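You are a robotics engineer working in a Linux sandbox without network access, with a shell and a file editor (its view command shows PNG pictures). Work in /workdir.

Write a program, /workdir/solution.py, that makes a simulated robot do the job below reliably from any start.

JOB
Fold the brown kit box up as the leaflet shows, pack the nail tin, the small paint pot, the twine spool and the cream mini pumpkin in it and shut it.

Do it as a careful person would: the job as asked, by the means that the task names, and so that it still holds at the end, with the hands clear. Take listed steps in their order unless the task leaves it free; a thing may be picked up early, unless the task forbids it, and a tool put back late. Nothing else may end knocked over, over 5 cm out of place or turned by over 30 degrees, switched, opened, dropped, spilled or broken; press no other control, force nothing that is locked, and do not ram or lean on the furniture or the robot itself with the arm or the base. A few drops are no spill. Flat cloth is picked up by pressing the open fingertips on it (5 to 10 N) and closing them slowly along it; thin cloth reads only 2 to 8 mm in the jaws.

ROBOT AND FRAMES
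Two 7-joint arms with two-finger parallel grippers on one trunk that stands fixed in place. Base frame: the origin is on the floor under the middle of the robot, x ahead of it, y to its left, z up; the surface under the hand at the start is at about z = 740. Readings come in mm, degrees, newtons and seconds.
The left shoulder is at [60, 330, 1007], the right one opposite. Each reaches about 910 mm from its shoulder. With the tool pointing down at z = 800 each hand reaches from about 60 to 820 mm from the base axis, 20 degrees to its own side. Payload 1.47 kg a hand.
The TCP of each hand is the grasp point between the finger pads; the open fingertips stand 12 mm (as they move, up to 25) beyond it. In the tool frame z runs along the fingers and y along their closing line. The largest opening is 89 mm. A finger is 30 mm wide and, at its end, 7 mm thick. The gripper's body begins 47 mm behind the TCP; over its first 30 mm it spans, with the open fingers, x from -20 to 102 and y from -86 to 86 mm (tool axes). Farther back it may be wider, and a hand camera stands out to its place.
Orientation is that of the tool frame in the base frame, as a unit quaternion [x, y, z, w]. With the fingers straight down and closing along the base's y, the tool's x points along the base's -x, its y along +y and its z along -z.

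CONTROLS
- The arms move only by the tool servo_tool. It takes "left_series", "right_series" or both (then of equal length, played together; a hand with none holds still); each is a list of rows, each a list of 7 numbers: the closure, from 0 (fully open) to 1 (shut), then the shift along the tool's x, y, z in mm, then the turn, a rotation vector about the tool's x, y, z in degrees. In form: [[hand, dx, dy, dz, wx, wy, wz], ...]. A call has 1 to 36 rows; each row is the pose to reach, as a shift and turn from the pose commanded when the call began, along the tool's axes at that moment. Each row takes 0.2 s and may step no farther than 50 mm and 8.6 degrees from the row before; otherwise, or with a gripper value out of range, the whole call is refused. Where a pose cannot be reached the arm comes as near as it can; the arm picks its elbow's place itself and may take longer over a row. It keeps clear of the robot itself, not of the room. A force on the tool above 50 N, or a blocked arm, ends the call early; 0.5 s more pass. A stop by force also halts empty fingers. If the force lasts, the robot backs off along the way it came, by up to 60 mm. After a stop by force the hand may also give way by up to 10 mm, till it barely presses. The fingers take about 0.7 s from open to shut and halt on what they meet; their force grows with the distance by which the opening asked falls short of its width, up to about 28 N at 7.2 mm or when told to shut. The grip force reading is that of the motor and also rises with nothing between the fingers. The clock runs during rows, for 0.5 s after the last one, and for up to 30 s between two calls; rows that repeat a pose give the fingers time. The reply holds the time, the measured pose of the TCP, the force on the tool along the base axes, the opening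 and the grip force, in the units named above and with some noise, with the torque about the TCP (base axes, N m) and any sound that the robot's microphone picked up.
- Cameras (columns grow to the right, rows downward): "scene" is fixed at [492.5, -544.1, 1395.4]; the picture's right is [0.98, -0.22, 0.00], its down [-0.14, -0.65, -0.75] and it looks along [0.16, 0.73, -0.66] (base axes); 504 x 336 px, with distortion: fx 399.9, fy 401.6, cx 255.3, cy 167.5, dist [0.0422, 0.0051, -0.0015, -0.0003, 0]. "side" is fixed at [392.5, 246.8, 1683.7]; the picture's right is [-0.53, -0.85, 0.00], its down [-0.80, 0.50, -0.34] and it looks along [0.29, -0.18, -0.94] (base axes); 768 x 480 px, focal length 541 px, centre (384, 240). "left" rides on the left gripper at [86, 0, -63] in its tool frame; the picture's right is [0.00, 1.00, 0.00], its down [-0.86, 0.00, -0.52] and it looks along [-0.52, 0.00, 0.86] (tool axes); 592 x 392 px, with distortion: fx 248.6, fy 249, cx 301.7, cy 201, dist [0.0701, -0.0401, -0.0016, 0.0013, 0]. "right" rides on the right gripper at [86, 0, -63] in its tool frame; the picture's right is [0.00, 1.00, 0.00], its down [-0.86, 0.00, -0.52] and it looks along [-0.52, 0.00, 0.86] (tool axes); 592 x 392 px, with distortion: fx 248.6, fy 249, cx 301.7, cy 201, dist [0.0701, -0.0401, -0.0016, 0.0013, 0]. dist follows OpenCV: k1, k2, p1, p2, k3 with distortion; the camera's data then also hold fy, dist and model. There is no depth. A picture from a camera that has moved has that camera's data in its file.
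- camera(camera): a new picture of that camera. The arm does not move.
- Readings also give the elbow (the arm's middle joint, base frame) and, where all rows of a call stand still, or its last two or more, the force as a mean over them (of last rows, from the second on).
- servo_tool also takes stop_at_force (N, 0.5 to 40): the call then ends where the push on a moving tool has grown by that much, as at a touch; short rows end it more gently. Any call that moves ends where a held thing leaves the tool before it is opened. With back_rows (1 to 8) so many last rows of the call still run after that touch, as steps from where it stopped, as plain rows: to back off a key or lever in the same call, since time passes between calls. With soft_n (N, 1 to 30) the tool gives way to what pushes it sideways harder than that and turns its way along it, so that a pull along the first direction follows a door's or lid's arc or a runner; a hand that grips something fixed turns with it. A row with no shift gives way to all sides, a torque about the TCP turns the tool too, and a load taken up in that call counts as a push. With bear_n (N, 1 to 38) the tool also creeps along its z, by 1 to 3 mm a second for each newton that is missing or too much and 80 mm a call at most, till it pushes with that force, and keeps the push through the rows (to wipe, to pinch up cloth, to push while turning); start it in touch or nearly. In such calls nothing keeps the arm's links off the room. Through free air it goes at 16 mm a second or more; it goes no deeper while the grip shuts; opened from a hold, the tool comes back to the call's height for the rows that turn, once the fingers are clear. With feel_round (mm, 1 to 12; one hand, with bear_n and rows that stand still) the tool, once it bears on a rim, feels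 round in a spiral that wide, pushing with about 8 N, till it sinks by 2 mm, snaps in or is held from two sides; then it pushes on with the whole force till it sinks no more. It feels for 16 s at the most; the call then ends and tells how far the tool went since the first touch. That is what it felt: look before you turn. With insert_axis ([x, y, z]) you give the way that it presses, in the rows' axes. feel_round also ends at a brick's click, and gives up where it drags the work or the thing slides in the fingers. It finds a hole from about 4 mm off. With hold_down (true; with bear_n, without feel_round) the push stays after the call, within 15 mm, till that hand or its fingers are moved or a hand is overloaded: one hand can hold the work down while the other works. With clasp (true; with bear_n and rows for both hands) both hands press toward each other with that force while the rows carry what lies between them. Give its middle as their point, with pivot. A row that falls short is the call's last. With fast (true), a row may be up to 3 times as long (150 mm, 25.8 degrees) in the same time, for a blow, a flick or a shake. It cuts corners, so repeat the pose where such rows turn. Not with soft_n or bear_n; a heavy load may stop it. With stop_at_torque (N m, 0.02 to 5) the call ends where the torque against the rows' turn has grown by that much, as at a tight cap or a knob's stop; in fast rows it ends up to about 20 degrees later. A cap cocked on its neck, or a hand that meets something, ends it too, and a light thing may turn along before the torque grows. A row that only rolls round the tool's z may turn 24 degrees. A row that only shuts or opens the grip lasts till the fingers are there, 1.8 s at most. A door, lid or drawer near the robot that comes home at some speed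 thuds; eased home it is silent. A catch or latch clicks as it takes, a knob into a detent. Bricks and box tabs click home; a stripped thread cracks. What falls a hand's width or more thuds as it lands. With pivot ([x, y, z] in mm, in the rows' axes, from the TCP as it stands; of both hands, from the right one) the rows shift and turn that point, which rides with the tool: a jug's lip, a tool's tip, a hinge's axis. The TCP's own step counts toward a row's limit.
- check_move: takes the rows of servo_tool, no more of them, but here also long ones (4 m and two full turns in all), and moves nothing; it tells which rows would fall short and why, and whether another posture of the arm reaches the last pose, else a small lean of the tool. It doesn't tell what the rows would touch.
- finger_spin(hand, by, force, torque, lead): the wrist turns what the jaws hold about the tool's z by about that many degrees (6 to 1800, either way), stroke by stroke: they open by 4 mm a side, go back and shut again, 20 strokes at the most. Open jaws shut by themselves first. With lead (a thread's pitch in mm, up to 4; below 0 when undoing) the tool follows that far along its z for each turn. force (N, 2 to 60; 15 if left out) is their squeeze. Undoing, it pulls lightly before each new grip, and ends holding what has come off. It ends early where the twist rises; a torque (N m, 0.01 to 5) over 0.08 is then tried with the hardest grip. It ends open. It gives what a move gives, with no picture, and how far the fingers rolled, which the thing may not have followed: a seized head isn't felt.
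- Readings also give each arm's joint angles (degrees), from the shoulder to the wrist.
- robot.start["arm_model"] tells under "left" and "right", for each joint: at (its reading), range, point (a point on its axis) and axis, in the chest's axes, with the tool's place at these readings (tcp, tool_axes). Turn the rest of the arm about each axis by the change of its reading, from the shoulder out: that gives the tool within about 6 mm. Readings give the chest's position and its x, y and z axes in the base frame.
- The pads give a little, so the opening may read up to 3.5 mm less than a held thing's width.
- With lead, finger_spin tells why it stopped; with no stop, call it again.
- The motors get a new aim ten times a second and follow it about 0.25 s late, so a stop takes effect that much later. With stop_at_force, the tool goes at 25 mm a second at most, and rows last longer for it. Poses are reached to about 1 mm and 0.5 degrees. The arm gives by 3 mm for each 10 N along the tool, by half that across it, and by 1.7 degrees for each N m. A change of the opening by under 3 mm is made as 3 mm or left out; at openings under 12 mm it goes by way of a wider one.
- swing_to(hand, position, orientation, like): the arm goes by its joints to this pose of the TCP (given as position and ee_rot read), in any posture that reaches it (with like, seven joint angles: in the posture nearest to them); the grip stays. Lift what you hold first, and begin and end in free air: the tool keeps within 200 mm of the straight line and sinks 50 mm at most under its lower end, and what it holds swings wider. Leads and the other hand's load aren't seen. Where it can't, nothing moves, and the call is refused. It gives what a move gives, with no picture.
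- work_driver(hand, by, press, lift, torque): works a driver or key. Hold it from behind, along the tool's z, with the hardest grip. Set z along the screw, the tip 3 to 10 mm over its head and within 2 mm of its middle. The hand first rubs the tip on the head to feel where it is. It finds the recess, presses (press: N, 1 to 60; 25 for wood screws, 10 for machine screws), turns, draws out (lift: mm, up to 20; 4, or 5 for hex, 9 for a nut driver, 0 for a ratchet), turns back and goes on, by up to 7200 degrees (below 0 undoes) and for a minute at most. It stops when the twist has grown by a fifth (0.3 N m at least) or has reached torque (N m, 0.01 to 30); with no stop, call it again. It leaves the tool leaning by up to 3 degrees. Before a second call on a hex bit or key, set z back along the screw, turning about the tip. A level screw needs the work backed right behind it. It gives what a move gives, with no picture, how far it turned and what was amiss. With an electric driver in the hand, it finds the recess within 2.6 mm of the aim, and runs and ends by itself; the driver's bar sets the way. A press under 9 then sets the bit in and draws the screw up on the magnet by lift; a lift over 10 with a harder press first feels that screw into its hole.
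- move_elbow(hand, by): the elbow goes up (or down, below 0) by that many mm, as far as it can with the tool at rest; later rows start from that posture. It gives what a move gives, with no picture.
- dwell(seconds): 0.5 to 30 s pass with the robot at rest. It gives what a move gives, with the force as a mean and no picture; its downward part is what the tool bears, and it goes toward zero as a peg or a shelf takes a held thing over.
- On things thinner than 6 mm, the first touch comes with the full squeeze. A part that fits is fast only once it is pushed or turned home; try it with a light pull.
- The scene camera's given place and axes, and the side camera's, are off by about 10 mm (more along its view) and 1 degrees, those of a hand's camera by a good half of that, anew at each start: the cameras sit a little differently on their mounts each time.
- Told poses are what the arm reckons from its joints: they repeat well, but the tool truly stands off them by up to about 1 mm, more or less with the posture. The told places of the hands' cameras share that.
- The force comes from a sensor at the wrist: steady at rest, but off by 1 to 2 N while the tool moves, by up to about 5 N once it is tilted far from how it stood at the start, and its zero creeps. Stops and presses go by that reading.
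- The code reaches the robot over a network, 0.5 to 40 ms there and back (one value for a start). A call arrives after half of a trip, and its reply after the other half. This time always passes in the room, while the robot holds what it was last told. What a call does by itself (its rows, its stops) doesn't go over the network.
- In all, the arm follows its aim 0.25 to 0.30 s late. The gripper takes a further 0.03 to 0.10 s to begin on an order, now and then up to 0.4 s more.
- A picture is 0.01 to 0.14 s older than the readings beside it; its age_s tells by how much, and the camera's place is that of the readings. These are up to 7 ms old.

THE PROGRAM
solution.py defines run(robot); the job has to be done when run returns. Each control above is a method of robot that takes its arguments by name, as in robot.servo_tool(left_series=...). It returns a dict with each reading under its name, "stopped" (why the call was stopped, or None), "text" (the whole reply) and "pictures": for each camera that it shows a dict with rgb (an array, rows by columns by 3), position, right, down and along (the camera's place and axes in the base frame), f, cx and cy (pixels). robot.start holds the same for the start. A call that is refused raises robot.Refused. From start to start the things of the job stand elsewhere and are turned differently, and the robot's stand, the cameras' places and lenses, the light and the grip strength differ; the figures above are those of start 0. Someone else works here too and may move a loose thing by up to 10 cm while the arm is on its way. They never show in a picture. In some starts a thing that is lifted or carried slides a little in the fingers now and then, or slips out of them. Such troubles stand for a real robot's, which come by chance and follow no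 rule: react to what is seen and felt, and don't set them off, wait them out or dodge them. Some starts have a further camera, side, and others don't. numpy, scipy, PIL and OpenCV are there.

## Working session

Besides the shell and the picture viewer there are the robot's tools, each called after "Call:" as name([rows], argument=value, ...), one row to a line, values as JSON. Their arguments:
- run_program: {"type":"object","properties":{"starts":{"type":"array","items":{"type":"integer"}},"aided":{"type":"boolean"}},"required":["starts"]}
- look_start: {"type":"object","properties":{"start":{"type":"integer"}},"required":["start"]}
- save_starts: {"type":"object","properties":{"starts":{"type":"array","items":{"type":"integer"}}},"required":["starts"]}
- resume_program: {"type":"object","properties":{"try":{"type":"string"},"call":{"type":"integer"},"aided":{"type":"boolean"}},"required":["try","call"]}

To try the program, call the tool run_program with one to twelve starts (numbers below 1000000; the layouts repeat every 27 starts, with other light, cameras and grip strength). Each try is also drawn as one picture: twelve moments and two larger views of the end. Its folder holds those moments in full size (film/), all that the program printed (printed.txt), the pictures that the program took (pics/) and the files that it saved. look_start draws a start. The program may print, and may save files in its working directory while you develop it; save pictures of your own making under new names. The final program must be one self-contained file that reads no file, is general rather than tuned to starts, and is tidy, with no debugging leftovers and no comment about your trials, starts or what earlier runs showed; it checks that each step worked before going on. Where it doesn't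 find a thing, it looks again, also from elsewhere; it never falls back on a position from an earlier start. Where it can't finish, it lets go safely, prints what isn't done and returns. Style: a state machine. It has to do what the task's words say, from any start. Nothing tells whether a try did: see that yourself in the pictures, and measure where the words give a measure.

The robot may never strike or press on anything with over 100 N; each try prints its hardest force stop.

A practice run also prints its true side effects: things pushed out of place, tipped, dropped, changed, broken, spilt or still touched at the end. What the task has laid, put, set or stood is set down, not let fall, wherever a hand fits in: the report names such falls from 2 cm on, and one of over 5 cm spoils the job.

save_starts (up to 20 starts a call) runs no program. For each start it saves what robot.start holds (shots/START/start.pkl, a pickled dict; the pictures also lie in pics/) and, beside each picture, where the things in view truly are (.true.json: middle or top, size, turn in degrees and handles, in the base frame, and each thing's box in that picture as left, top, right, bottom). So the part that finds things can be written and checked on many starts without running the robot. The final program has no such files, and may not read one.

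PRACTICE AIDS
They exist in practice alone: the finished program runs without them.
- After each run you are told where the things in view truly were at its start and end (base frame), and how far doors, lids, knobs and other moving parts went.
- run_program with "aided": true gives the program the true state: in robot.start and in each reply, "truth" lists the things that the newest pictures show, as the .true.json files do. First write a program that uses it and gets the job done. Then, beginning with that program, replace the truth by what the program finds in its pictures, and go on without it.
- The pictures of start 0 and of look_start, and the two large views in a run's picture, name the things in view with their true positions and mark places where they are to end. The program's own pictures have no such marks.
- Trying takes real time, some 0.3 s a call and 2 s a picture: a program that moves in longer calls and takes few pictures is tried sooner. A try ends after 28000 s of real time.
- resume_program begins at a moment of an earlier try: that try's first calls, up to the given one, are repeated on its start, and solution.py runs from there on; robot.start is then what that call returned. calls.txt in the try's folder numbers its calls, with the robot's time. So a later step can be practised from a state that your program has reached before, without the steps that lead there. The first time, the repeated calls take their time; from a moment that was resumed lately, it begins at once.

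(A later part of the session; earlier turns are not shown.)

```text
truly, at the end (base frame, mm): brown kit box inside top [509.0, -70.0, 743.0], turned 1.0 degrees; brown kit box wall top middle [511.0, -150.0, 790.0], turned to 78.7 degrees (shut 90.0, open 0.0); brown kit box front wall middle [512.0, -153.0, 766.0], turned to 89.5 degrees (shut 90.0, open 0.0); brown kit box inner wall middle [511.0, -146.0, 767.0], turned to 100.3 degrees (shut 90.0, open 0.0); brown kit box lid flap middle [511.0, -143.0, 766.0], turned to 89.2 degrees (shut 90.0, open 0.0); brown kit box lid middle [509.0, -67.0, 788.0], turned to 91.1 degrees (shut 90.0, open 0.0); brown kit box back wall middle [508.0, 10.0, 766.0], turned to 90.2 degrees (shut 90.0, open 0.0); brown kit box right lid wing middle [592.0, -67.0, 769.0], turned to 87.7 degrees (shut 90.0, open 0.0); brown kit box right side middle [596.0, -69.0, 766.0], turned to 89.3 degrees (shut 90.0, open 0.0); brown kit box left lid wing middle [427.0, -71.0, 769.0], turned to 87.8 degrees (shut 90.0, open 0.0); brown kit box left side middle [423.0, -74.0, 766.0], turned to 89.8 degrees (shut 90.0, open 0.0); napkin holder middle [580.0, -555.0, 774.0], turned -90.0 degrees; kit box leaflet middle [964.0, 3.0, 873.0], turned -88.0 degrees
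truly, parts that move: brown kit box left lid wing turns from 90 (shut) to 0 (open) degrees: 0 at the start, 0 to 126.9 on the way, 87.8 at the end; brown kit box left back ear turns from 90 (shut) to 0 (open) degrees: 0 at the start, -3 to 165.1 on the way, 95.3 at the end; brown kit box lid turns from 90 (shut) to 0 (open) degrees: 0 at the start, -1.7 to 91.1 on the way, 91.1 at the end; brown kit box back wall turns from 90 (shut) to 0 (open) degrees: -0 at the start, -0.4 to 90.7 on the way, 90.2 at the end; brown kit box lid flap turns from 90 (shut) to 0 (open) degrees: 0 at the start, 0 to 139.7 on the way, 89.2 at the end; brown kit box right lid wing turns from 90 (shut) to 0 (open) degrees: 0 at the start, 0 to 126.3 on the way, 87.7 at the end; brown kit box left side turns from 90 (shut) to 0 (open) degrees: 0 at the start, 0 to 136 on the way, 89.8 at the end; brown kit box right back ear turns from 90 (shut) to 0 (open) degrees: 0 at the start, -1.3 to 172 on the way, 90.8 at the end
Trouble in pick: the cream mini pumpkin does not stand still
Trouble in place: stopped in row 9 (right hand): the held thing left the tool; the commanded pose is now the measured one
The box is folded, packed and shut.

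start 125: the program ran to its end; ended at 608 s after 364 calls; force stops 0; side effects: none; picture: runs/088_start125/film.png
truly, at the start (base frame, mm): brown kit box middle [598.0, 99.0, 741.0], turned 30.0 degrees; nail tin middle [773.0, 195.0, 753.0], turned 43.0 degrees; brown kit box inside top [597.0, 100.0, 743.0], turned 30.0 degrees; small paint pot middle [818.0, -23.0, 757.0], turned 129.0 degrees; twine spool middle [829.0, 51.0, 757.0], turned -26.0 degrees; cream mini pumpkin middle [810.0, -172.0, 758.0], turned -62.0 degrees; brown kit box left front ear middle [555.0, -49.0, 741.0], turned to -0.0 degrees (shut 90.0, open 0.0); brown kit box left lid wing middle [407.0, 230.0, 741.0], turned to 0.0 degrees (shut 90.0, open 0.0); brown kit box left back ear middle [450.0, 135.0, 741.0], turned to 0.0 degrees (shut 90.0, open 0.0); brown kit box lid middle [495.0, 278.0, 741.0], turned to -0.0 degrees (shut 90.0, open 0.0); brown kit box back wall middle [545.0, 190.0, 741.0], turned to -0.0 degrees (shut 90.0, open 0.0); brown kit box inner wall middle [677.0, -40.0, 741.0], turned to -0.0 degrees (shut 90.0, open 0.0); brown kit box wall top middle [664.0, -17.0, 741.0], turned to -0.0 degrees (shut 90.0, open 0.0); brown kit box left side middle [502.0, 44.0, 741.0], turned to 0.0 degrees (shut 90.0, open 0.0); brown kit box front wall middle [650.0, 7.0, 741.0], turned to -0.0 degrees (shut 90.0, open 0.0); brown kit box lid flap middle [448.0, 361.0, 741.0], turned to 0.0 degrees (shut 90.0, open 0.0)
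truly, at the end (base frame, mm): brown kit box inside top [510.0, -68.0, 743.0], turned 2.0 degrees; brown kit box wall top middle [513.0, -149.0, 790.0], turned to 80.8 degrees (shut 90.0, open 0.0); brown kit box lid flap middle [513.0, -141.0, 769.0], turned to 89.3 degrees (shut 90.0, open 0.0); brown kit box front wall middle [513.0, -152.0, 766.0], turned to 89.5 degrees (shut 90.0, open 0.0); brown kit box inner wall middle [513.0, -145.0, 767.0], turned to 98.2 degrees (shut 90.0, open 0.0); brown kit box lid middle [510.0, -65.0, 789.0], turned to 90.9 degrees (shut 90.0, open 0.0); brown kit box back wall middle [507.0, 12.0, 766.0], turned to 89.6 degrees (shut 90.0, open 0.0); brown kit box right lid wing middle [593.0, -65.0, 770.0], turned to 87.7 degrees (shut 90.0, open 0.0); brown kit box right side middle [597.0, -67.0, 766.0], turned to 89.2 degrees (shut 90.0, open 0.0); brown kit box left lid wing middle [427.0, -71.0, 770.0], turned to 87.7 degrees (shut 90.0, open 0.0); brown kit box left side middle [423.0, -73.0, 766.0], turned to 89.5 degrees (shut 90.0, open 0.0); napkin holder middle [630.0, -555.0, 774.0], turned -90.0 degrees
truly, parts that move: brown kit box left front ear turns from 90 (shut) to 0 (open) degrees: -0 at the start, -1.4 to 146.6 on the way, 89.6 at the end; brown kit box left lid wing turns from 90 (shut) to 0 (open) degrees: 0 at the start, -0.6 to 126.6 on the way, 87.7 at the end; brown kit box left back ear turns from 90 (shut) to 0 (open) degrees: 0 at the start, -1.4 to 166.9 on the way, 95.8 at the end; brown kit box lid turns from 90 (shut) to 0 (open) degrees: -0 at the start, -1.6 to 90.9 on the way, 90.9 at the end; brown kit box back wall turns from 90 (shut) to 0 (open) degrees: -0 at the start, -0.3 to 90.8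 on the way, 89.6 at the end; brown kit box inner wall turns from 90 (shut) to 0 (open) degrees: -0 at the start, -0 to 110.9 on the way, 98.2 at the end; brown kit box wall top turns from 90 (shut) to 0 (open) degrees: -0 at the start, -0 to 83.2 on the way, 80.8 at the end; brown kit box left side turns from 90 (shut) to 0 (open) degrees: 0 at the start, 0 to 135 on the way, 89.5 at the end
The box is folded, packed and shut.

start 126: the program ran to its end; ended at 617 s after 365 calls; force stops 0; side effects: none; picture: runs/088_start126/film.png
truly, at the start (base frame, mm): brown kit box middle [632.0, 261.0, 741.0], turned 179.0 degrees; nail tin middle [817.0, 202.0, 753.0], turned 19.0 degrees; brown kit box inside top [632.0, 259.0, 743.0], turned 179.0 degrees; small paint pot middle [811.0, 123.0, 757.0], turned -28.0 degrees; twine spool middle [846.0, 44.0, 757.0], turned 17.0 degrees; cream mini pumpkin middle [793.0, -105.0, 758.0], turned 58.0 degrees; brown kit box right side middle [521.0, 262.0, 741.0], turned to 0.0 degrees (shut 90.0, open 0.0); brown kit box right back ear middle [520.0, 157.0, 741.0], turned to 0.0 degrees (shut 90.0, open 0.0); brown kit box right front ear middle [523.0, 370.0, 741.0], turned to -0.0 degrees (shut 90.0, open 0.0); brown kit box right lid wing middle [528.0, 53.0, 741.0], turned to 0.0 degrees (shut 90.0, open 0.0); brown kit box lid flap middle [627.0, -42.0, 741.0], turned to 0.0 degrees (shut 90.0, open 0.0); brown kit box back wall middle [630.0, 155.0, 741.0], turned to -0.0 degrees (shut 90.0, open 0.0); brown kit box front wall middle [633.0, 366.0, 741.0], turned to -0.0 degrees (shut 90.0, open 0.0); brown kit box lid middle [629.0, 54.0, 741.0], turned to 0.0 degrees (shut 90.0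, open 0.0); brown kit box wall top middle [634.0, 394.0, 741.0], turned to -0.0 degrees (shut 90.0, open 0.0); brown kit box inner wall middle [634.0, 421.0, 741.0], turned to 0.0 degrees (shut 90.0, open 0.0)
truly, at the end (base frame, mm): brown kit box inside top [508.0, 66.0, 743.0], turned -180.0 degrees; brown kit box wall top middle [508.0, 147.0, 790.0], turned to 81.4 degrees (shut 90.0, open 0.0); brown kit box front wall middle [508.0, 150.0, 766.0], turned to 89.5 degrees (shut 90.0, open 0.0); brown kit box inner wall middle [508.0, 143.0, 767.0], turned to 97.7 degrees (shut 90.0, open 0.0); brown kit box lid flap middle [508.0, 140.0, 768.0], turned to 90.3 degrees (shut 90.0, open 0.0); brown kit box lid middle [508.0, 64.0, 788.0], turned to 90.1 degrees (shut 90.0, open 0.0); brown kit box back wall middle [509.0, -13.0, 766.0], turned to 90.7 degrees (shut 90.0, open 0.0); brown kit box left lid wing middle [591.0, 67.0, 770.0], turned to 87.7 degrees (shut 90.0, open 0.0); brown kit box left side middle [595.0, 68.0, 766.0], turned to 89.3 degrees (shut 90.0, open 0.0); brown kit box right lid wing middle [426.0, 66.0, 770.0], turned to 87.8 degrees (shut 90.0, open 0.0); brown kit box right side middle [422.0, 68.0, 766.0], turned to 89.8 degrees (shut 90.0, open 0.0); napkin holder middle [630.0, -505.0, 774.0], turned -90.0 degrees; stake side middle [635.0, 600.0, 769.0], turned -90.0 degrees
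truly, parts that move: brown kit box right side turns from 90 (shut) to 0 (open) degrees: 0 at the start, 0 to 135.9 on the way, 89.8 at the end; brown kit box right back ear turns from 90 (shut) to 0 (open) degrees: 0 at the start, -2.9 to 170.1 on the way, 96.8 at the end; brown kit box right front ear turns from 90 (shut) to 0 (open) degrees: -0 at the start, -2.9 to 145.7 on the way, 89.6 at the end; brown kit box right lid wing turns from 90 (shut) to 0 (open) degrees: 0 at the start, -0.4 to 126.7 on the way, 87.8 at the end; brown kit box lid flap turns from 90 (shut) to 0 (open) degrees: 0 at the start, 0 to 139.3 on the way, 90.3 at the end; brown kit box back wall turns from 90 (shut) to 0 (open) degrees: -0 at the start, -0.4 to 90.8 on the way, 90.7 at the end; brown kit box front wall turns from 90 (shut) to 0 (open) degrees: -0 at the start, -0 to 90.4 on the way, 89.5 at the end; brown kit box lid turns from 90 (shut) to 0 (open) degrees: 0 at the start, -1.9 to 90.1 on the way, 90.1 at the end
The box is folded, packed and shut.

start 127: the program ran to its end; ended at 682 s after 396 calls; force stops 0; side effects: none; picture: runs/088_start127/film.png
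truly, at the start (base frame, mm): brown kit box middle [578.0, -30.0, 741.0], turned 148.0 degrees; nail tin middle [730.0, 176.0, 753.0], turned 16.0 degrees; brown kit box inside top [577.0, -31.0, 743.0], turned 148.0 degrees; small paint pot middle [839.0, -61.0, 757.0], turned 29.0 degrees; twine spool middle [744.0, -299.0, 757.0], turned -124.0 degrees; cream mini pumpkin middle [699.0, -219.0, 758.0], turned 144.0 degrees; brown kit box lid flap middle [416.0, -285.0, 741.0], turned to 0.0 degrees (shut 90.0, open 0.0); brown kit box lid middle [468.0, -204.0, 741.0], turned to 0.0 degrees (shut 90.0, open 0.0); brown kit box left lid wing middle [551.0, -261.0, 741.0], turned to 0.0 degrees (shut 90.0, open 0.0); brown kit box right lid wing middle [381.0, -153.0, 741.0], turned to 0.0 degrees (shut 90.0, open 0.0); brown kit box back wall middle [521.0, -119.0, 741.0], turned to -0.0 degrees (shut 90.0, open 0.0); brown kit box right front ear middle [542.0, 120.0, 741.0], turned to -0.0 degrees (shut 90.0, open 0.0); brown kit box left back ear middle [615.0, -178.0, 741.0], turned to 0.0 degrees (shut 90.0, open 0.0); brown kit box right side middle [485.0, 29.0, 741.0], turned to 0.0 degrees (shut 90.0, open 0.0); brown kit box right back ear middle [428.0, -60.0, 741.0], turned to 0.0 degrees (shut 90.0, open 0.0); brown kit box front wall middle [635.0, 59.0, 741.0], turned to -0.0 degrees (shut 90.0, open 0.0)
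truly, at the end (base frame, mm): brown kit box inside top [505.0, 68.0, 743.0], turned 179.0 degrees; brown kit box wall top middle [506.0, 148.0, 790.0], turned to 80.3 degrees (shut 90.0, open 0.0); brown kit box front wall middle [506.0, 151.0, 766.0], turned to 89.5 degrees (shut 90.0, open 0.0); brown kit box lid flap middle [506.0, 141.0, 768.0], turned to 90.1 degrees (shut 90.0, open 0.0); brown kit box inner wall middle [506.0, 144.0, 767.0], turned to 98.7 degrees (shut 90.0, open 0.0); brown kit box lid middle [505.0, 65.0, 789.0], turned to 90.2 degrees (shut 90.0, open 0.0); brown kit box back wall middle [503.0, -12.0, 766.0], turned to 90.3 degrees (shut 90.0, open 0.0); brown kit box left lid wing middle [588.0, 66.0, 770.0], turned to 87.7 degrees (shut 90.0, open 0.0); brown kit box left side middle [592.0, 68.0, 766.0], turned to 89.2 degrees (shut 90.0, open 0.0); brown kit box right lid wing middle [422.0, 69.0, 770.0], turned to 87.7 degrees (shut 90.0, open 0.0); brown kit box right side middle [418.0, 71.0, 766.0], turned to 89.5 degrees (shut 90.0, open 0.0); stake side middle [585.0, 450.0, 769.0], turned -90.0 degrees; wheel rack middle [585.0, 480.0, 748.0], turned -90.0 degrees; large wheel middle [527.0, 510.0, 775.0], turned 180.0 degrees; small wheel middle [637.0, 510.0, 769.0], turned 0.0 degrees; wagon pumpkin middle [745.0, 480.0, 766.0], turned -90.0 degrees
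truly, parts that move: brown kit box lid flap turns from 90 (shut) to 0 (open) degrees: 0 at the start, 0 to 139.4 on the way, 90.1 at the end; brown kit box lid turns from 90 (shut) to 0 (open) degrees: 0 at the start, -2.6 to 90.2 on the way, 90.2 at the end; brown kit box left lid wing turns from 90 (shut) to 0 (open) degrees: 0 at the start, 0 to 126.5 on the way, 87.7 at the end; brown kit box right lid wing turns from 90 (shut) to 0 (open) degrees: 0 at the start, -0.6 to 126.6 on the way, 87.7 at the end; brown kit box back wall turns from 90 (shut) to 0 (open) degrees: -0 at the start, -0.6 to 90.8 on the way, 90.3 at the end; brown kit box right front ear turns from 90 (shut) to 0 (open) degrees: -0 at the start, -0 to 146.4 on the way, 89.6 at the end; brown kit box left back ear turns from 90 (shut) to 0 (open) degrees: 0 at the start, -1.6 to 172 on the way, 98.3 at the end; brown kit box right side turns from 90 (shut) to 0 (open) degrees: 0 at the start, 0 to 134.1 on the way, 89.5 at the end
Trouble in place: stopped in row 13 (right hand): the held thing left the tool; the commanded pose is now the measured one
The box is folded, packed and shut.

start 128: the program ran to its end; ended at 603 s after 370 calls; force stops 0; side effects: none; picture: runs/088_start128/film.png
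truly, at the start (base frame, mm): brown kit box middle [542.0, 124.0, 741.0], turned 151.0 degrees; nail tin middle [759.0, 126.0, 753.0], turned -96.0 degrees; brown kit box inside top [541.0, 123.0, 743.0], turned 151.0 degrees; small paint pot middle [694.0, -68.0, 757.0], turned -116.0 degrees; twine spool middle [782.0, 38.0, 757.0], turned -91.0 degrees; cream mini pumpkin middle [744.0, 324.0, 758.0], turned -60.0 degrees; brown kit box right front ear middle [498.0, 272.0, 741.0], turned to -0.0 degrees (shut 90.0, open 0.0); brown kit box right side middle [445.0, 179.0, 741.0], turned to 0.0 degrees (shut 90.0, open 0.0); brown kit box lid middle [440.0, -55.0, 741.0], turned to -0.0 degrees (shut 90.0, open 0.0); brown kit box right lid wing middle [351.0, -9.0, 741.0], turned to 0.0 degrees (shut 90.0, open 0.0); brown kit box wall top middle [607.0, 240.0, 741.0], turned to -0.0 degrees (shut 90.0, open 0.0); brown kit box lid flap middle [393.0, -139.0, 741.0], turned to 0.0 degrees (shut 90.0, open 0.0); brown kit box inner wall middle [620.0, 264.0, 741.0], turned to -0.0 degrees (shut 90.0, open 0.0); brown kit box front wall middle [593.0, 216.0, 741.0], turned to -0.0 degrees (shut 90.0, open 0.0); brown kit box back wall middle [490.0, 32.0, 741.0], turned to -0.0 degrees (shut 90.0, open 0.0); brown kit box left lid wing middle [526.0, -107.0, 741.0], turned to 0.0 degrees (shut 90.0, open 0.0)
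truly, at the end (base frame, mm): brown kit box inside top [509.0, 69.0, 743.0], turned 180.0 degrees; brown kit box wall top middle [510.0, 149.0, 790.0], turned to 82.8 degrees (shut 90.0, open 0.0); brown kit box front wall middle [510.0, 152.0, 766.0], turned to 89.4 degrees (shut 90.0, open 0.0); brown kit box inner wall middle [510.0, 145.0, 767.0], turned to 96.3 degrees (shut 90.0, open 0.0); brown kit box lid flap middle [510.0, 142.0, 767.0], turned to 89.3 degrees (shut 90.0, open 0.0); brown kit box lid middle [509.0, 66.0, 788.0], turned to 90.9 degrees (shut 90.0, open 0.0); brown kit box back wall middle [509.0, -11.0, 766.0], turned to 90.1 degrees (shut 90.0, open 0.0); brown kit box left lid wing middle [592.0, 68.0, 770.0], turned to 87.7 degrees (shut 90.0, open 0.0); brown kit box left side middle [596.0, 70.0, 766.0], turned to 89.3 degrees (shut 90.0, open 0.0); brown kit box right lid wing middle [427.0, 69.0, 770.0], turned to 87.8 degrees (shut 90.0, open 0.0); brown kit box right side middle [423.0, 71.0, 766.0], turned to 90.0 degrees (shut 90.0, open 0.0); napkin holder middle [580.0, -505.0, 774.0], turned -90.0 degrees; kit box leaflet middle [974.0, 100.0, 873.0], turned -90.0 degrees; stake side middle [585.0, 600.0, 769.0], turned -90.0 degrees
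truly, parts that move: brown kit box right front ear turns from 90 (shut) to 0 (open) degrees: -0 at the start, -1.3 to 146.2 on the way, 89.6 at the end; brown kit box right side turns from 90 (shut) to 0 (open) degrees: 0 at the start, 0 to 134.9 on the way, 90 at the end; brown kit box lid turns from 90 (shut) to 0 (open) degrees: -0 at the start, -1.7 to 90.9 on the way, 90.9 at the end; brown kit box right lid wing turns from 90 (shut) to 0 (open) degrees: 0 at the start, 0 to 126.4 on the way, 87.8 at the end; brown kit box wall top turns from 90 (shut) to 0 (open) degrees: -0 at the start, -0 to 84.9 on the way, 82.8 at the end; brown kit box lid flap turns from 90 (shut) to 0 (open) degrees: 0 at the start, 0 to 139.6 on the way, 89.3 at the end; brown kit box inner wall turns from 90 (shut) to 0 (open) degrees: -0 at the start, -0 to 111.2 on the way, 96.3 at the end; brown kit box front wall turns from 90 (shut) to 0 (open) degrees: -0 at the start, -0 to 90.3 on the way, 89.4 at the end
The box is folded, packed and shut.

start 129: the program ran to its end; ended at 595 s after 350 calls; force stops 0; side effects: none; picture: runs/088_start129/film.png
truly, at the start (base frame, mm): brown kit box middle [594.0, 58.0, 741.0], turned 21.0 degrees; nail tin middle [868.0, 193.0, 753.0], turned -151.0 degrees; brown kit box inside top [593.0, 60.0, 743.0], turned 21.0 degrees; small paint pot middle [793.0, 215.0, 757.0], turned 160.0 degrees; twine spool middle [758.0, 141.0, 757.0], turned -162.0 degrees; cream mini pumpkin middle [819.0, 0.0, 758.0], turned -137.0 degrees; brown kit box left front ear middle [529.0, -82.0, 741.0], turned to -0.0 degrees (shut 90.0, open 0.0); brown kit box left side middle [491.0, 18.0, 741.0], turned to 0.0 degrees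 (shut 90.0, open 0.0); brown kit box front wall middle [632.0, -41.0, 741.0], turned to -0.0 degrees (shut 90.0, open 0.0); brown kit box wall top middle [642.0, -66.0, 741.0], turned to -0.0 degrees (shut 90.0, open 0.0); brown kit box inner wall middle [651.0, -92.0, 741.0], turned to 0.0 degrees (shut 90.0, open 0.0); brown kit box left back ear middle [453.0, 117.0, 741.0], turned to 0.0 degrees (shut 90.0, open 0.0); brown kit box left lid wing middle [425.0, 218.0, 741.0], turned to 0.0 degrees (shut 90.0, open 0.0); brown kit box lid middle [520.0, 251.0, 741.0], turned to -0.0 degrees (shut 90.0, open 0.0); brown kit box lid flap middle [486.0, 340.0, 741.0], turned to 0.0 degrees (shut 90.0, open 0.0); brown kit box back wall middle [556.0, 157.0, 741.0], turned to -0.0 degrees (shut 90.0, open 0.0)
truly, at the end (base frame, mm): brown kit box middle [510.0, -69.0, 741.0], turned 1.0 degrees; brown kit box inside top [510.0, -67.0, 743.0], turned 1.0 degrees; brown kit box wall top middle [511.0, -147.0, 790.0], turned to 79.8 degrees (shut 90.0, open 0.0); brown kit box lid flap middle [511.0, -141.0, 769.0], turned to 90.8 degrees (shut 90.0, open 0.0); brown kit box front wall middle [511.0, -151.0, 766.0], turned to 89.5 degrees (shut 90.0, open 0.0); brown kit box inner wall middle [511.0, -144.0, 767.0], turned to 99.3 degrees (shut 90.0, open 0.0); brown kit box lid middle [510.0, -65.0, 789.0], turned to 89.5 degrees (shut 90.0, open 0.0); brown kit box back wall middle [509.0, 12.0, 766.0], turned to 90.6 degrees (shut 90.0, open 0.0); brown kit box right lid wing middle [593.0, -67.0, 771.0], turned to 87.7 degrees (shut 90.0, open 0.0); brown kit box right side middle [597.0, -68.0, 766.0], turned to 89.2 degrees (shut 90.0, open 0.0); brown kit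 box left lid wing middle [428.0, -69.0, 771.0], turned to 87.8 degrees (shut 90.0, open 0.0); brown kit box left side middle [424.0, -70.0, 766.0], turned to 89.7 degrees (shut 90.0, open 0.0); napkin holder middle [630.0, -555.0, 774.0], turned -90.0 degrees
truly, parts that move: brown kit box left front ear turns from 90 (shut) to 0 (open) degrees: -0 at the start, -3.1 to 146.3 on the way, 89.6 at the end; brown kit box left side turns from 90 (shut) to 0 (open) degrees: 0 at the start, 0 to 136 on the way, 89.7 at the end; brown kit box front wall turns from 90 (shut) to 0 (open) degrees: -0 at the start, -0 to 90.1 on the way, 89.5 at the end; brown kit box wall top turns from 90 (shut) to 0 (open) degrees: -0 at the start, -0 to 82.1 on the way, 79.8 at the end; brown kit box inner wall turns from 90 (shut) to 0 (open) degrees: 0 at the start, 0 to 111.2 on the way, 99.3 at the end; brown kit box left back ear turns from 90 (shut) to 0 (open) degrees: 0 at the start, -3.1 to 163.6 on the way, 93.7 at the end; brown kit box left lid wing turns from 90 (shut) to 0 (open) degrees: 0 at the start, 0 to 126.6 on the way, 87.8 at the end; brown kit box lid turns from 90 (shut) to 0 (open) degrees: -0 at the start, -3 to 89.5 on the way, 89.5 at the end
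The box is folded, packed and shut.

start 130: the program ran to its end; ended at 589 s after 365 calls; force stops 0; side effects: none; picture: runs/088_start130/film.png
truly, at the start (base frame, mm): brown kit box middle [622.0, 29.0, 741.0], turned 158.0 degrees; nail tin middle [859.0, 278.0, 753.0], turned -155.0 degrees; brown kit box inside top [621.0, 27.0, 743.0], turned 158.0 degrees; small paint pot middle [881.0, 130.0, 757.0], turned 50.0 degrees; twine spool middle [809.0, -138.0, 757.0], turned -67.0 degrees; cream mini pumpkin middle [812.0, -34.0, 758.0], turned -78.0 degrees; brown kit box right front ear middle [559.0, 169.0, 741.0], turned to -0.0 degrees (shut 90.0, open 0.0); brown kit box right side middle [519.0, 70.0, 741.0], turned to 0.0 degrees (shut 90.0, open 0.0); brown kit box wall top middle [671.0, 152.0, 741.0], turned to -0.0 degrees (shut 90.0, open 0.0); brown kit box front wall middle [661.0, 127.0, 741.0], turned to -0.0 degrees (shut 90.0, open 0.0); brown kit box inner wall middle [681.0, 177.0, 741.0], turned to 0.0 degrees (shut 90.0, open 0.0); brown kit box right lid wing middle [451.0, -129.0, 741.0], turned to 0.0 degrees (shut 90.0, open 0.0); brown kit box lid middle [545.0, -163.0, 741.0], turned to 0.0 degrees (shut 90.0, open 0.0); brown kit box right back ear middle [480.0, -28.0, 741.0], turned to 0.0 degrees (shut 90.0, open 0.0); brown kit box lid flap middle [510.0, -252.0, 741.0], turned to 0.0 degrees (shut 90.0, open 0.0); brown kit box back wall middle [583.0, -70.0, 741.0], turned to -0.0 degrees (shut 90.0, open 0.0)
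truly, at the end (base frame, mm): brown kit box inside top [511.0, 71.0, 743.0], turned 179.0 degrees; brown kit box wall top middle [513.0, 152.0, 790.0], turned to 82.2 degrees (shut 90.0, open 0.0); brown kit box front wall middle [513.0, 155.0, 766.0], turned to 89.5 degrees (shut 90.0, open 0.0); brown kit box inner wall middle [513.0, 148.0, 767.0], turned to 96.8 degrees (shut 90.0, open 0.0); brown kit box lid flap middle [512.0, 144.0, 766.0], turned to 88.1 degrees (shut 90.0, open 0.0); brown kit box lid middle [511.0, 68.0, 788.0], turned to 92.0 degrees (shut 90.0, open 0.0); brown kit box back wall middle [509.0, -9.0, 766.0], turned to 89.4 degrees (shut 90.0, open 0.0); brown kit box left lid wing middle [594.0, 69.0, 769.0], turned to 87.7 degrees (shut 90.0, open 0.0); brown kit box left side middle [598.0, 71.0, 766.0], turned to 89.3 degrees (shut 90.0, open 0.0); brown kit box right lid wing middle [428.0, 72.0, 769.0], turned to 87.8 degrees (shut 90.0, open 0.0); brown kit box right side middle [424.0, 75.0, 766.0], turned to 89.7 degrees (shut 90.0, open 0.0); stake side middle [635.0, 550.0, 769.0], turned -90.0 degrees; wheel rack middle [635.0, 580.0, 748.0], turned -90.0 degrees; large wheel middle [577.0, 610.0, 775.0], turned 180.0 degrees
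truly, parts that move: brown kit box right front ear turns from 90 (shut) to 0 (open) degrees: -0 at the start, -1.3 to 146.5 on the way, 89.6 at the end; brown kit box right side turns from 90 (shut) to 0 (open) degrees: 0 at the start, 0 to 134.9 on the way, 89.7 at the end; brown kit box wall top turns from 90 (shut) to 0 (open) degrees: -0 at the start, -0 to 84.6 on the way, 82.2 at the end; brown kit box front wall turns from 90 (shut) to 0 (open) degrees: -0 at the start, -0 to 90.4 on the way, 89.5 at the end; brown kit box inner wall turns from 90 (shut) to 0 (open) degrees: 0 at the start, 0 to 111.4 on the way, 96.8 at the end; brown kit box right lid wing turns from 90 (shut) to 0 (open) degrees: 0 at the start, 0 to 126.9 on the way, 87.8 at the end; brown kit box lid turns from 90 (shut) to 0 (open) degrees: 0 at the start, -1.9 to 92 on the way, 92 at the end; brown kit box right back ear turns from 90 (shut) to 0 (open) degrees: 0 at the start, -1.3 to 168 on the way, 95.5 at the end
The box is folded, packed and shut.
```

```bash
cd /workdir; sed -n 620,1130p solution.py
```

```text
        if scores[row, column] > least:
            weights = np.maximum(maps[row] - 0.8 * scores[row, column], 0)[spots[column]]
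            found[names[row]] = np.average(grid[spots[column]][:, :2], axis=0, weights=weights)
    return found


def edge_map(view):
    """For each pixel: the cosine and sine of twice its edge's angle, and 1 unless a black finger hides it."""
    dy, dx = np.gradient(np.dstack([np.log(view.rgb[..., 1] + 15), warmth(view.rgb)]), axis=(0, 1))
    edges = np.dstack([(dx * dx - dy * dy).sum(axis=2), 2 * (dx * dy).sum(axis=2)])
    edges = cv2.GaussianBlur(edges / ((dx * dx + dy * dy).sum(axis=2, keepdims=True) + 0.0004), (0, 0), 0.6)
    hidden = (view.rgb[..., 0] < 70) & (warmth(view.rgb) < 0.25)
    shown = 1 - cv2.dilate(np.float32(hidden), np.ones((7, 7), np.uint8))
    return np.dstack([edges * shown[..., None], shown])


def contour(name, axis, sight):
    """Points about a thing's middle that make its outline when seen along these lines, and the outline's way at each."""
    radius, half = THINGS[name].radius, THINGS[name].height / 2
    side = np.cross(axis, sight + 1e-6)
    side /= np.linalg.norm(side, axis=1, keepdims=True)
    top, facing = np.cross(side, axis), (sight @ axis)[:, None]

    def ellipse(middle, other, last):
        return [(middle + radius * side * cosd(angle) + other * sind(angle), other / radius * cosd(angle) - side * sind(angle))
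                for angle in range(15, last, 30)]

    if name == "cream mini pumpkin":
        steep = np.arctan2(facing / half, np.sum(sight * top, axis=1, keepdims=True) / radius)
        return ellipse(0, half * np.cos(steep) * axis - radius * np.sin(steep) * top, 360)
    front = np.sign(facing) * axis
    return (ellipse(half * front, radius * top, 360) + ellipse(-half * front, radius * top, 180)
            + [(part * half * front + end * (radius - 2) * side, front) for end in (-1, 1) for part in (-0.6, 0, 0.6)])


def outline_fit(view, edges, name, middles, axis):
    """For a thing about this axis at each of these middles: how well the edges fit its outline, and how much of it shows."""
    offsets, tangents = np.array(contour(name, axis, view.position - middles)).swapaxes(0, 1)
    pixels = view.project(middles + offsets)
    way = view.project(middles + offsets + tangents) - pixels
    slope = 2 * np.arctan2(way[..., 1], way[..., 0])
    seen = cv2.remap(edges, pixels.astype(np.float32), None, cv2.INTER_LINEAR)
    return -np.mean(seen[..., 0] * np.cos(slope) + seen[..., 1] * np.sin(slope), axis=0), seen[..., 2].mean(axis=0)


def likely_cells(views, name, grid, card):
    """Every other cell of those that show a thing's colours and have the table or the card about them."""
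    votes, seen = 0, 0
    for view in views:
        pixels = view.project(grid + 22 * Z)
        rgb = view.colours(pixels)
        on_card = cv2.remap(view.silhouette(card), pixels.astype(np.float32), None, cv2.INTER_NEAREST) > 0
        pale = (warmth(rgb) < 0.36) & ((greenness(rgb) < 0.04) | (rgb.min(axis=2) > 205))
        coloured = {"twine spool": is_card(rgb), "small paint pot": pale | (warmth(rgb) > 1)}.get(name, pale)
        shown = rgb[..., 0] > 55
        votes += shown & (round_mean(coloured, 0, 12) > 0.4) & (round_mean(is_table(rgb) | on_card, 34, 46) > 0.45)
        seen += shown
    return grid[::2, ::2][(votes > 0.3 * seen)[::2, ::2]]


def find_fallen(views, name, cells, levels, tilts=(0, 90), count=1):
    """The likeliest ways in which a thing stands, leans or lies over these cells, best first."""
    radius, height, _ = THINGS[name]
    feet = np.concatenate([cells + level * Z for level in levels])
    if not len(feet):
        return []
    feet = feet[::len(feet) // 30000 + 1]
    ways = [(tilt, bearing) for tilt in tilts for bearing in range(0, {0: 1, 90: 180}.get(tilt, 360), 15)]
    edges, fits = [edge_map(view) for view in views], []
    for tilt, bearing in ways:
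        axis = turn(Z, bearing) @ (U * sind(tilt) + Z * cosd(tilt))
        middles = feet + (radius * sind(tilt) + height / 2 * cosd(tilt)) * Z
        fit, shown = np.sum([outline_fit(view, edge, name, middles, axis) for view, edge in zip(views, edges)], axis=0)
        fits.append(fit / (shown + 0.5) - 0.05 * (0 < tilt < 90))
    fits, found = np.array(fits), []
    for _ in range(count):
        way, cell = np.unravel_index(fits.argmax(), fits.shape)
        found.append(Fall(fits[way, cell], feet[cell, :2], feet[cell, 2] - TABLE, *ways[way]))
        fits[:, np.linalg.norm((feet - feet[cell])[:, :2], axis=1) < 30] = 0
    return found


def clash(fall, other):
    return np.linalg.norm(fall.place - other.place) < 32 and abs(fall.level - other.level) < 20

# ---------------------------------------------------------------- the job

CLEAR, HIGH, FINGER = 115.0, 215.0, 8.0
INSIDE_EDGE, PACKING_X, CARRY, GRIP = 46.0, 510.0, 82.0, 26.0
SIDES = {-1: "near", 1: "far"}
SLOTS = [np.array([u, v, CARD]) for u in (-37.0, 37.0) for v in (-22.0, 34.0)]
SPOTS = [np.array([u, v, CARD]) for u in range(-52, 53, 4) for v in range(-42, 47, 4)]
LID_STANDS = [*product(range(10, 91, 8), (0, 12, 24, 36)), *product([90], (48, 60, 68, 76, 90))]  # back wall, lid
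HAND_SHAPE = [(0, 8, 15), (5, 14, 15), (35, 16, 15), (52, 28, 15), (62, 50, 102)]  # behind the tips, outside the pads, toward the camera


def nearer_hand(place):
    return "left" if place[1] > 0 else "right"


def tilt_to_reach(away, heading):
    """How far a hand with this heading must lean back to reach a place that lies so far from its shoulder."""
    wrists = {tilt: away - WRIST * sind(tilt) * np.array([cosd(heading), sind(heading)]) for tilt in range(0, 45, 2)}
    return min([tilt for tilt, wrist in wrists.items() if np.linalg.norm(wrist) < REACH], default=45)


def distance_to(points, place):
    return np.linalg.norm(points[:, :2] - place[:2], axis=1).min()


def hand_room(pose, tops):
    """How far the hand, with the space between its fingers, stays from what stands under these points."""
    x, y, z = ((np.concatenate([tops - depth * Z for depth in range(0, 41, 10)]) - pose.position) @ pose.axes).T
    return min(np.max([z - fingertip(pose.width) + behind, np.abs(y) - pose.width / 2 - outside, x - ahead, -x - 15], axis=0).min()
               for behind, outside, ahead in HAND_SHAPE)


class Grasp(namedtuple("Grasp", "name hand heading tilt across gap aside higher")):
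    """A way to hold a thing that is `across` wide. The pads may sit aside of its middle, or higher than usual."""

    @property
    def wide(self):
        return self.across + 2 * self.gap

    def pose(self, frame, foot, toward, width):
        """The pose that holds the thing standing at this point, low enough for the pads to lie on its widest part."""
        along, upward = leaning(toward, self.tilt), leaning(toward, self.tilt + 90)
        raised = max(3.5 + 15 * sind(self.tilt) - 15 + 9 * cosd(self.tilt), 0) / max(sind(self.tilt), 0.1)
        tips = foot + (15 + self.higher) * Z + self.aside * toward + 9 * along + raised * upward
        return frame.pose(tips, along, -toward, self.across).opened(width)


class Job:
    """The states of the job. Each is a method that gives the next state's name, or raises Trouble."""

    def __init__(self, robot):
        self.robot, self.arms, self.eyes = robot, Arms(robot), Eyes(robot)
        self.box, self.angles, self.fixed_cameras = None, {}, []
        self.things, self.packed, self.astray, self.fallen = {}, {}, {}, {}
        self.grasps, self.missed, self.blocked, self.steepest = [], [], [], None
        self.pressed, self.failures, self.interrupted = {}, Counter(), None

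    # ------------------------------------------------------------ small moves

    @property
    def lid_hand(self):
        return HANDS[self.box.mirror < 0]

    @property
    def front_hand(self):
        return HANDS[self.box.mirror > 0]

    @property
    def grasp(self):
        return self.grasps[-1]

    def outward(self, hand):
        """The direction along the box toward this hand's end."""
        return V if hand == self.lid_hand else -V

    def by_edge(self, inside, y):
        """The box's frame when it lies square to the table's edge, its middle this far inside it."""
        edge = self.eyes.edge
        return Frame(*edge.to_base(inside * U + y * V)[:2], edge.heading, self.box.mirror)

    def card_points(self, frame):
        """The outlines of the box's panels when it lies at this frame."""
        return np.concatenate([RIMS[name][0] @ matrix.T + shift for name, (matrix, shift) in fold_up(frame, self.angles).items()])

    def room(self, frame, places):
        """How far the card at this frame stays from the nearest of some places."""
        card = self.card_points(frame)
        return min([distance_to(card, place) for place in places], default=np.inf)

    def work_place(self, inside):
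        """A place at the table's edge where both hands reach the box well and it keeps clear of the things."""
        frames = [self.by_edge(inside, y * self.box.mirror) for y in range(-65, 40, 10)]
        return max(frames, key=lambda frame: min(self.room(frame, self.things.values()), 52))

    def pinch(self, hand, pose, what):
        self.arms.move(hand, pose.opened(0))
        require(self.arms.width(hand) > 1.2, f"the fingers missed the {what}")

    def press(self, poses, force):
        """Goes down to poses that just touch, then on till each hand bears this force, straight down."""
        arms = self.arms
        arms.move_both({hand: [pose.shifted(10 * Z)] for hand, pose in poses.items()})
        free = {hand: arms.force(hand) for hand in poses}
        offsets = {hand: np.array([-0.1, 0, -0.55]) * force for hand in poses}
        for _ in range(5):
            arms.move_both({hand: [pose.shifted(offsets[hand])] for hand, pose in poses.items()}, pace=8)
            self.pressed.update(offsets)
            borne = {hand: arms.force(hand) - free[hand] for hand in poses}
            if all(f[2] > 0.85 * force and np.hypot(*f[:2]) < 0.5 + 0.07 * force for f in borne.values()):
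                return
            for hand, f in borne.items():
                offsets[hand] = offsets[hand] + np.append(0.6 * f[:2], -np.clip((force - f[2]) / 1.6, -3, 6))
        require(min(f[2] for f in borne.values()) > force / 2, "there is nothing under the fingers to press on")

    def rise(self, *hands, height=CLEAR):
        """Eases off what the hands press on and takes them straight up."""
        paths = {}
        for hand in hands:
            eased = self.arms.aim[hand].shifted(-self.pressed.pop(hand, 0 * Z))
            tips = eased.height()
            if tips < height - 1:
                paths[hand] = [eased, eased.shifted(min(5, height - tips) * Z), eased.shifted((height - tips) * Z)]
        if paths:
            self.arms.move_both(paths)

    def travel(self, hand, pose, swing=False):
        """Goes through free air. Where the hand has far to turn it swings by the joints, high above everything."""
        if swing or np.linalg.norm(self.arms.aim[hand].spin(pose)) > 100 or self.arms.twisted(hand):
            self.rise(hand, height=HIGH)
            self.arms.swing(hand, pose.shifted(max(HIGH - pose.height(), 0) * Z))
        self.arms.move(hand, pose)

    def park(self, hand):
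        self.rise(hand, height=140)
        self.travel(hand, Frame(430, SHOULDERS[hand][1], 0).pose(HIGH * Z, -Z, U, OPEN))

    def holding_pose(self, frame, hand, u, away):
        out = self.outward(hand)
        return frame.pose(u * U + away * out + 6.5 * Z, leaning(out, 30), U)

    def hold_down(self, hand, u=0.0, away=32.0):
        """Holds the box's bottom down with shut fingers that lean out of the other hand's way."""
        pose = self.holding_pose(self.box, hand, u, away)
        self.travel(hand, pose.shifted(CLEAR * Z))
        self.press({hand: pose}, 25)

    # ------------------------------------------------------------ looking

    def survey(self):
        """Finds the flat blank and the table's edge, and learns from them how the cameras really sit."""
        arms, eyes, again = self.arms, self.eyes, self.failures["survey"]
        for error in eyes.errors.values():
            error[:] = 0
        views = [eyes.view(camera, None if again else picture) for camera, picture in self.robot.start["pictures"].items()]
        rough = eyes.rough_box(views, {})
        middle = Frame(540, np.clip(rough.to_base(69 * V)[1], -90, 170) if rough else 50, 0)
        ends, height = {"left": V, "right": -V}, (210 + 50 * again) * Z
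        for hand, out in ends.items():
            arms.swing(hand, middle.pose(170 * out + height, -Z, out, OPEN))
        views += [eyes.view(hand) for hand in HANDS]
        arms.move_both({hand: [middle.pose(50 * U + 140 * out + height, leaning(out, 20), U, OPEN)]
                        for hand, out in ends.items()})
        views += [eyes.view(hand) for hand in HANDS]
        close = [view for view in views if view.camera in HANDS]
        rough, eyes.edge = eyes.rough_box(views, {}), eyes.find_edge(close)
        require(rough, "the flat box is not to be seen")
        box, _, met = eyes.fit(views, rough, {}, calibrate=eyes.cameras, reaches=(30, 20, 12, 7, 4))
        require(np.mean(met) > 0.45, "the flat box's outline is unclear")
        eyes.edge = eyes.find_edge(close)
        require(eyes.edge, "the table's edge is not to be seen")
        self.box = box
        self.fixed_cameras = [view.camera for view, share in zip(views, met) if view.camera not in HANDS and share > 0.4]
        seen = find_things(close, list(THINGS), table_grid(CELL, 0, 540, 940, -420, 540), box)
        self.things = {name: place for name, place in seen.items() if self.room(box, [place]) > 25}
        return "lay_out"

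    def looking_pose(self, hand):
        out = self.outward(hand)
        return self.box.pose(40 * U + 30 * V + 150 * out + 180 * Z, leaning(out, 20), U, OPEN)

    def views(self):
        return [self.eyes.view(camera) for camera in (*HANDS, *self.fixed_cameras)]

    def look(self, *creases, back_off=True):
        """Measures the box's place and these creases, and gives the pictures."""
        arms, eyes = self.arms, self.eyes
        if back_off:
            self.rise(*HANDS)
            arms.move_both({hand: [self.looking_pose(hand)] for hand in HANDS})
        views = self.views()
        box, angles, met = self.measure(views, self.box, creases, (14, 7, 4))
        if np.mean(met) < 0.36:
            rough = eyes.rough_box(views, self.angles, [box.mirror]) or self.box
            elsewhere = self.measure(views, rough, creases, (30, 20, 12, 7, 4))
            if np.mean(elsewhere[2]) > np.mean(met) + 0.04:
                box, angles, met = elsewhere
        require(np.mean(met) > 0.18 and np.linalg.norm(box.origin - self.box.origin) < 250, "the box is not to be seen as it should be")
        self.box, self.angles = box, angles
        return views

    def measure(self, views, box, creases, reaches):
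        box, angles, met = self.eyes.fit(views, box, self.angles, creases, reaches=reaches)
        likeliest = dict(angles)
        for crease in creases:
            others = [angle for angle in range(0, 100, 12) if abs(angle - angles[crease]) > 17]
            likeliest[crease] = self.eyes.likeliest(views, box, likeliest, crease, others)
        return (box, angles, met) if likeliest == angles else self.eyes.fit(views, box, likeliest, creases)

    def check(self, least, crease):
        require(self.angles[crease] >= least, f"the {crease} stands at only {self.angles[crease]:.0f} degrees")

    def confirm(self, views, crease, *others):
        """Checks that a crease stands as it should, and not at one of these other angles."""
        box = self.eyes.fit(views, self.box, self.angles)[0]
        self.angles[crease] = self.eyes.likeliest(views, box, self.angles, crease, others)
        require(self.angles[crease] not in others, f"the {crease} is not where it should be")

    # ------------------------------------------------------------ the blank to the table's edge

    def drag(self, goal):
        """Slides the flat blank to another place with a hand on its front wall and one on its back wall."""
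        arms, start = self.arms, self.box
        poses = {hand: self.holding_pose(start, hand, 0, 108) for hand in HANDS}
        arms.move_both({hand: [pose.shifted(CLEAR * Z)] for hand, pose in poses.items()})
        self.press(poses, 10)
        count = max(np.linalg.norm(goal.origin - start.origin) / 14, abs(goal.heading - start.heading) / 4)
        frames = [Frame(*(start.origin + part * (goal.origin - start.origin))[:2],
                        start.heading + part * (goal.heading - start.heading), start.mirror)
                  for part in steps(0, 1, 1 / max(count, 1))]
        arms.move_both({hand: [self.holding_pose(frame, hand, 0, 108).shifted(self.pressed[hand]) for frame in frames]
                        for hand in HANDS})
        self.box = goal

    def lay_out(self):
        """Brings the blank to where its near side overhangs the table's edge, so that a finger gets under it."""
        goal = self.work_place(85)
        for _ in range(3):
            self.drag(goal)
            self.look()
            if np.linalg.norm(self.box.origin - goal.origin) < 12 and abs(self.box.heading - goal.heading) < 3.5:
                return "near_side"
        raise Trouble("the flat box does not follow the fingers")

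    # ------------------------------------------------------------ sides and ears

    def under_edge(self, hinge, out, length, angle, lean, camera, width=OPEN, bite=13.0):
        """The pose in which the outer pad bears a panel that stands at this angle: on its edge, later on its face."""
        along = out * cosd(angle) + Z * sind(angle)
        edge = hinge + Z * CARD / 2 + length * along + CARD / 2 * (out * sind(angle) - Z * cosd(angle))
        slope = along if angle > 90 - lean else -leaning(out, lean)
        return self.box.pose(edge - bite * slope, leaning(out, lean), camera, width, out)

    def near_side(self):
        """Lifts the overhanging side from below and creases it well past upright, as it springs back."""
        arms, hand = self.arms, self.front_hand

        def bearing(angle):
            return self.under_edge(-SIDE_HINGE * U - 45 * V, -U, 48.5, angle, 28, -V, bite=15)

        self.hold_down(self.lid_hand, 20)
        below = bearing(0).shifted(-13 * Z)
        above = below.back(70)
        self.travel(hand, above.shifted(60 * Z))
        arms.move(hand, above, below, *[bearing(angle) for angle in steps(0, 143, 9)])
        arms.wait(4)
        arms.move(hand, *[bearing(angle) for angle in steps(143, 62, 12)])
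        self.angles["near side"] = 77
        self.look("near side")
        self.check(66, "near side")
        return "far_side"

    def side_grip(self, frame, sign, angle, tilt=0.0, width=0.0):
        """A pose on the near (-1) or far (1) side at its angle, with the blank tipped over the table's edge."""
        tip = turn(V, -tilt)
        along = sign * U * cosd(angle) + Z * sind(angle)
        point = (INSIDE_EDGE + sign * SIDE_HINGE) * U - sign * 50 * V + Z * CARD / 2 + 21 * along
        return frame.pose(tip @ point - INSIDE_EDGE * U, -tip @ along, -sign * V, width)

    def far_side(self):
        """Tips the blank over the table's edge by its near side, which lifts the far side into the other hand."""
        arms, holder, hand = self.arms, self.lid_hand, self.front_hand
        angle, goal = self.angles["near side"], self.by_edge(INSIDE_EDGE, self.box.origin[1])
        grip = self.side_grip(self.box, -1, angle, width=30)
        astride = self.side_grip(goal, 1, 47, 17, OPEN)
        self.travel(hand, astride.shifted(50 * Z + 8 * goal.axes[:, 0]))
        self.travel(holder, grip.back(90))
        arms.move(holder, grip)
        self.pinch(holder, self.side_grip(self.box, -1, angle), "near side")
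        arms.move(holder, self.side_grip(goal, -1, angle), self.side_grip(goal, -1, angle, 17), pace=15)
        self.box = goal
        arms.move(hand, astride.shifted(8 * goal.axes[:, 0]), astride)
        self.pinch(hand, self.side_grip(goal, 1, 47, 17), "far side")
        free = self.side_grip(goal, -1, angle, 17, 36)
        arms.move(holder, free)
        arms.move(holder, free.back(55), self.side_grip(goal, -1, 90, 0, 36).shifted(goal.axes @ (130 * V + 110 * Z)))
        arms.move(hand, *[self.side_grip(goal, 1, angle) for angle in steps(64, 136, 7)])
        arms.wait(2)
        arms.move(hand, *[self.side_grip(goal, 1, angle) for angle in steps(129, 84, 7)])
        arms.jaws(hand, 30)
        self.angles["far side"] = 77
        self.look("near side", "far side")
        self.check(66, "far side")
        return "ears"

    def fold_ear(self, hand, sign, fold=146):
        """Takes an ear between the fingers and turns it about its crease."""
        arms, out, side = self.arms, self.outward(hand), self.angles[SIDES[sign] + " side"]

        def on_ear(angle, width, tilt=88.0):
            up = sign * U * cosd(tilt) + Z * sind(tilt)
            along = out * cosd(angle) + (Z * cosd(tilt) - sign * U * sind(tilt)) * sind(angle)
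            point = sign * SIDE_HINGE * U + EAR_HINGE * out + 26 * up + 41 * along
            return self.box.pose(point, -up, -sign * along, width)

        first = on_ear(0, 34, side)
        self.travel(hand, first.back(65))
        arms.move(hand, first)
        self.pinch(hand, on_ear(0, 0, side), "ear")
        arms.move(hand, *[on_ear(angle, 0) for angle in steps(0, fold, 7)])
        require(arms.width(hand) > 1.2, "the ear slipped out of the fingers")
        arms.wait(3)
        arms.move(hand, *[on_ear(angle, 0) for angle in steps(fold, fold - 49, 7)], on_ear(fold - 56, 0, side))
        arms.jaws(hand, 30)
        self.rise(hand, height=90)

    def ears(self):
        for end, hand, holder in (("front", self.front_hand, self.lid_hand), ("back", self.lid_hand, self.front_hand)):
            flat = {sign: f"{side} {end} ear" for sign, side in SIDES.items() if not self.angles.get(f"{side} {end} ear")}
            if flat:
                self.hold_down(holder, 15, 48)
                for sign, ear in flat.items():
                    self.fold_ear(hand, sign)
                    self.angles[ear] = 83
                views = self.look("near side", "far side")
                for ear in flat.values():
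                    self.confirm(views, ear, 0)
        return "front_wall"

    # ------------------------------------------------------------ the front wall

    def front_wall(self):
        """Lifts the front wall by its overhanging corner and creases it."""
        arms, hand = self.arms, self.front_hand

        def bearing(angle):
            across = np.interp(angle, [20, 60], [-70, -20])
            return self.under_edge(-END_HINGE * V + across * U, -V, 102, angle, 40, U, 40, 15)

        self.hold_down(self.lid_hand, 0, 42)
        below = bearing(0).shifted(-8 * Z)
        above = below.back(60)
        self.travel(hand, above.shifted(50 * Z))
        arms.move(hand, above, below)
        arms.move(hand, *[bearing(angle) for angle in steps(0, 92, 7)])
        arms.wait(2)
        arms.move(hand, *[bearing(angle) for angle in steps(92, 40, 13)])
        arms.move(hand, bearing(40).back(50))
        self.angles["front wall"] = 46
        self.look("near side", "far side", "front wall")
        self.check(33, "front wall")
        return "inner_wall"

    def refold_back_ears(self):
        """Bearing on the back ears bends them out again. One hand holds a side while the other sweeps them back in."""
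        hand, grip = self.front_hand, self.side_grip(self.box, 1, self.angles["far side"], width=30)
        self.travel(hand, grip.back(90))
        self.arms.move(hand, grip)
        self.pinch(hand, self.side_grip(self.box, 1, self.angles["far side"]), "far side")
        for sign in SIDES:
            self.tuck_ear(sign)
        self.arms.jaws(hand, 30)
        self.look("near side", "far side")

    def hold_sides(self):
        """Lays the open fingers across both back ears and presses them down, which stands both sides upright."""
        arms, hand, along = self.arms, self.lid_hand, leaning(V, 80)

        def on_ears(height, width):
            return self.box.pose(84 * V + (height + 15) * Z + 22 * along, along, Z, width)

        self.travel(hand, on_ears(CLEAR, OPEN))
        arms.move(hand, on_ears(66, OPEN))
        arms.move(hand, on_ears(50, OPEN), pace=5)
        arms.move(hand, on_ears(42, 80), pace=2)
        arms.jaws(hand, OPEN)
        arms.bear(hand, 24)
        self.angles.update({"near side": 92, "far side": 92, "near back ear": 72, "far back ear": 72})
        self.look("near side", "far side", "front wall", back_off=False)

    def behind_wall(self, angle):
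        """The pose in which the back of the shut fingers bears the front wall at this angle."""
        pose = self.under_edge(-END_HINGE * V + 15 * U, -V, 102, angle, 40, U, 0, 15)
        return pose.shifted(self.box.axes @ (-7 * (V * cosd(40) + Z * sind(40))))

    def roll_pose(self, roll):
        """The leading fingertip on the inner wall, rolled over by this angle; the other finger backs the front wall."""
        def direction(angle):
            return V * sind(angle) + Z * cosd(angle)

        reach = np.interp(roll, [0, 60, 90, 120, 180], [38, 46, 42, 37, 40])
        point = (-END_HINGE * V + (CARD / 2 + WALL) * Z + 6.7 * direction(min(0.85 * roll, 88))
                 + reach * direction(roll) + CARD / 2 * direction(roll - 90) - V * np.interp(roll, [50, 80], [7, 0]))
        lean = np.interp(roll, [90, 120, 150, 170], [40, 27, 10, 0])
        backing = -END_HINGE - np.interp(roll, [100, 150], [4, 1.5])
        width = (point[1] - backing) / cosd(lean) if roll > 85 else 66
        return self.box.pose(point + 15 * U, leaning(-V, lean), U, width, V)

    def stand_wall_up(self):
        """Pushes the front wall upright. Tells how far the inner wall is rolled over then."""
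        arms, hand, first = self.arms, self.front_hand, self.angles["front wall"] - 24

        def astride(outside, height, lean, width):
            return self.box.pose(15 * U - (END_HINGE + outside) * V + height * Z, leaning(-V, lean), U, width, -V)

        if self.angles.get("inner wall", 0) > 35:  # it is creased already and would fold too early
            arms.move(hand, astride(70, 90, 40, OPEN), astride(70, 18, 40, OPEN), astride(1, 35, 32, OPEN))
            arms.move(hand, astride(1, 35, 25, 52), astride(1, 30, 12, 42), astride(1, 22, 3, 28), pace=2)
            return 156
        arms.move(hand, self.behind_wall(first).shifted(self.box.axes @ (-45 * V + 55 * Z)), self.behind_wall(first))
        arms.move(hand, *[self.behind_wall(wall) for wall in steps(first, 80, 10)], self.roll_pose(0))
        return 0

    def press_tabs_home(self):
        """One hand squeezes the doubled wall while the other presses on its top, till both tabs click into their slots."""
        arms, hand, presser = self.arms, self.front_hand, self.lid_hand
        away = self.box.pose(-40 * U + 35 * V + 125 * Z, leaning(U + V, 15), U + V)
```

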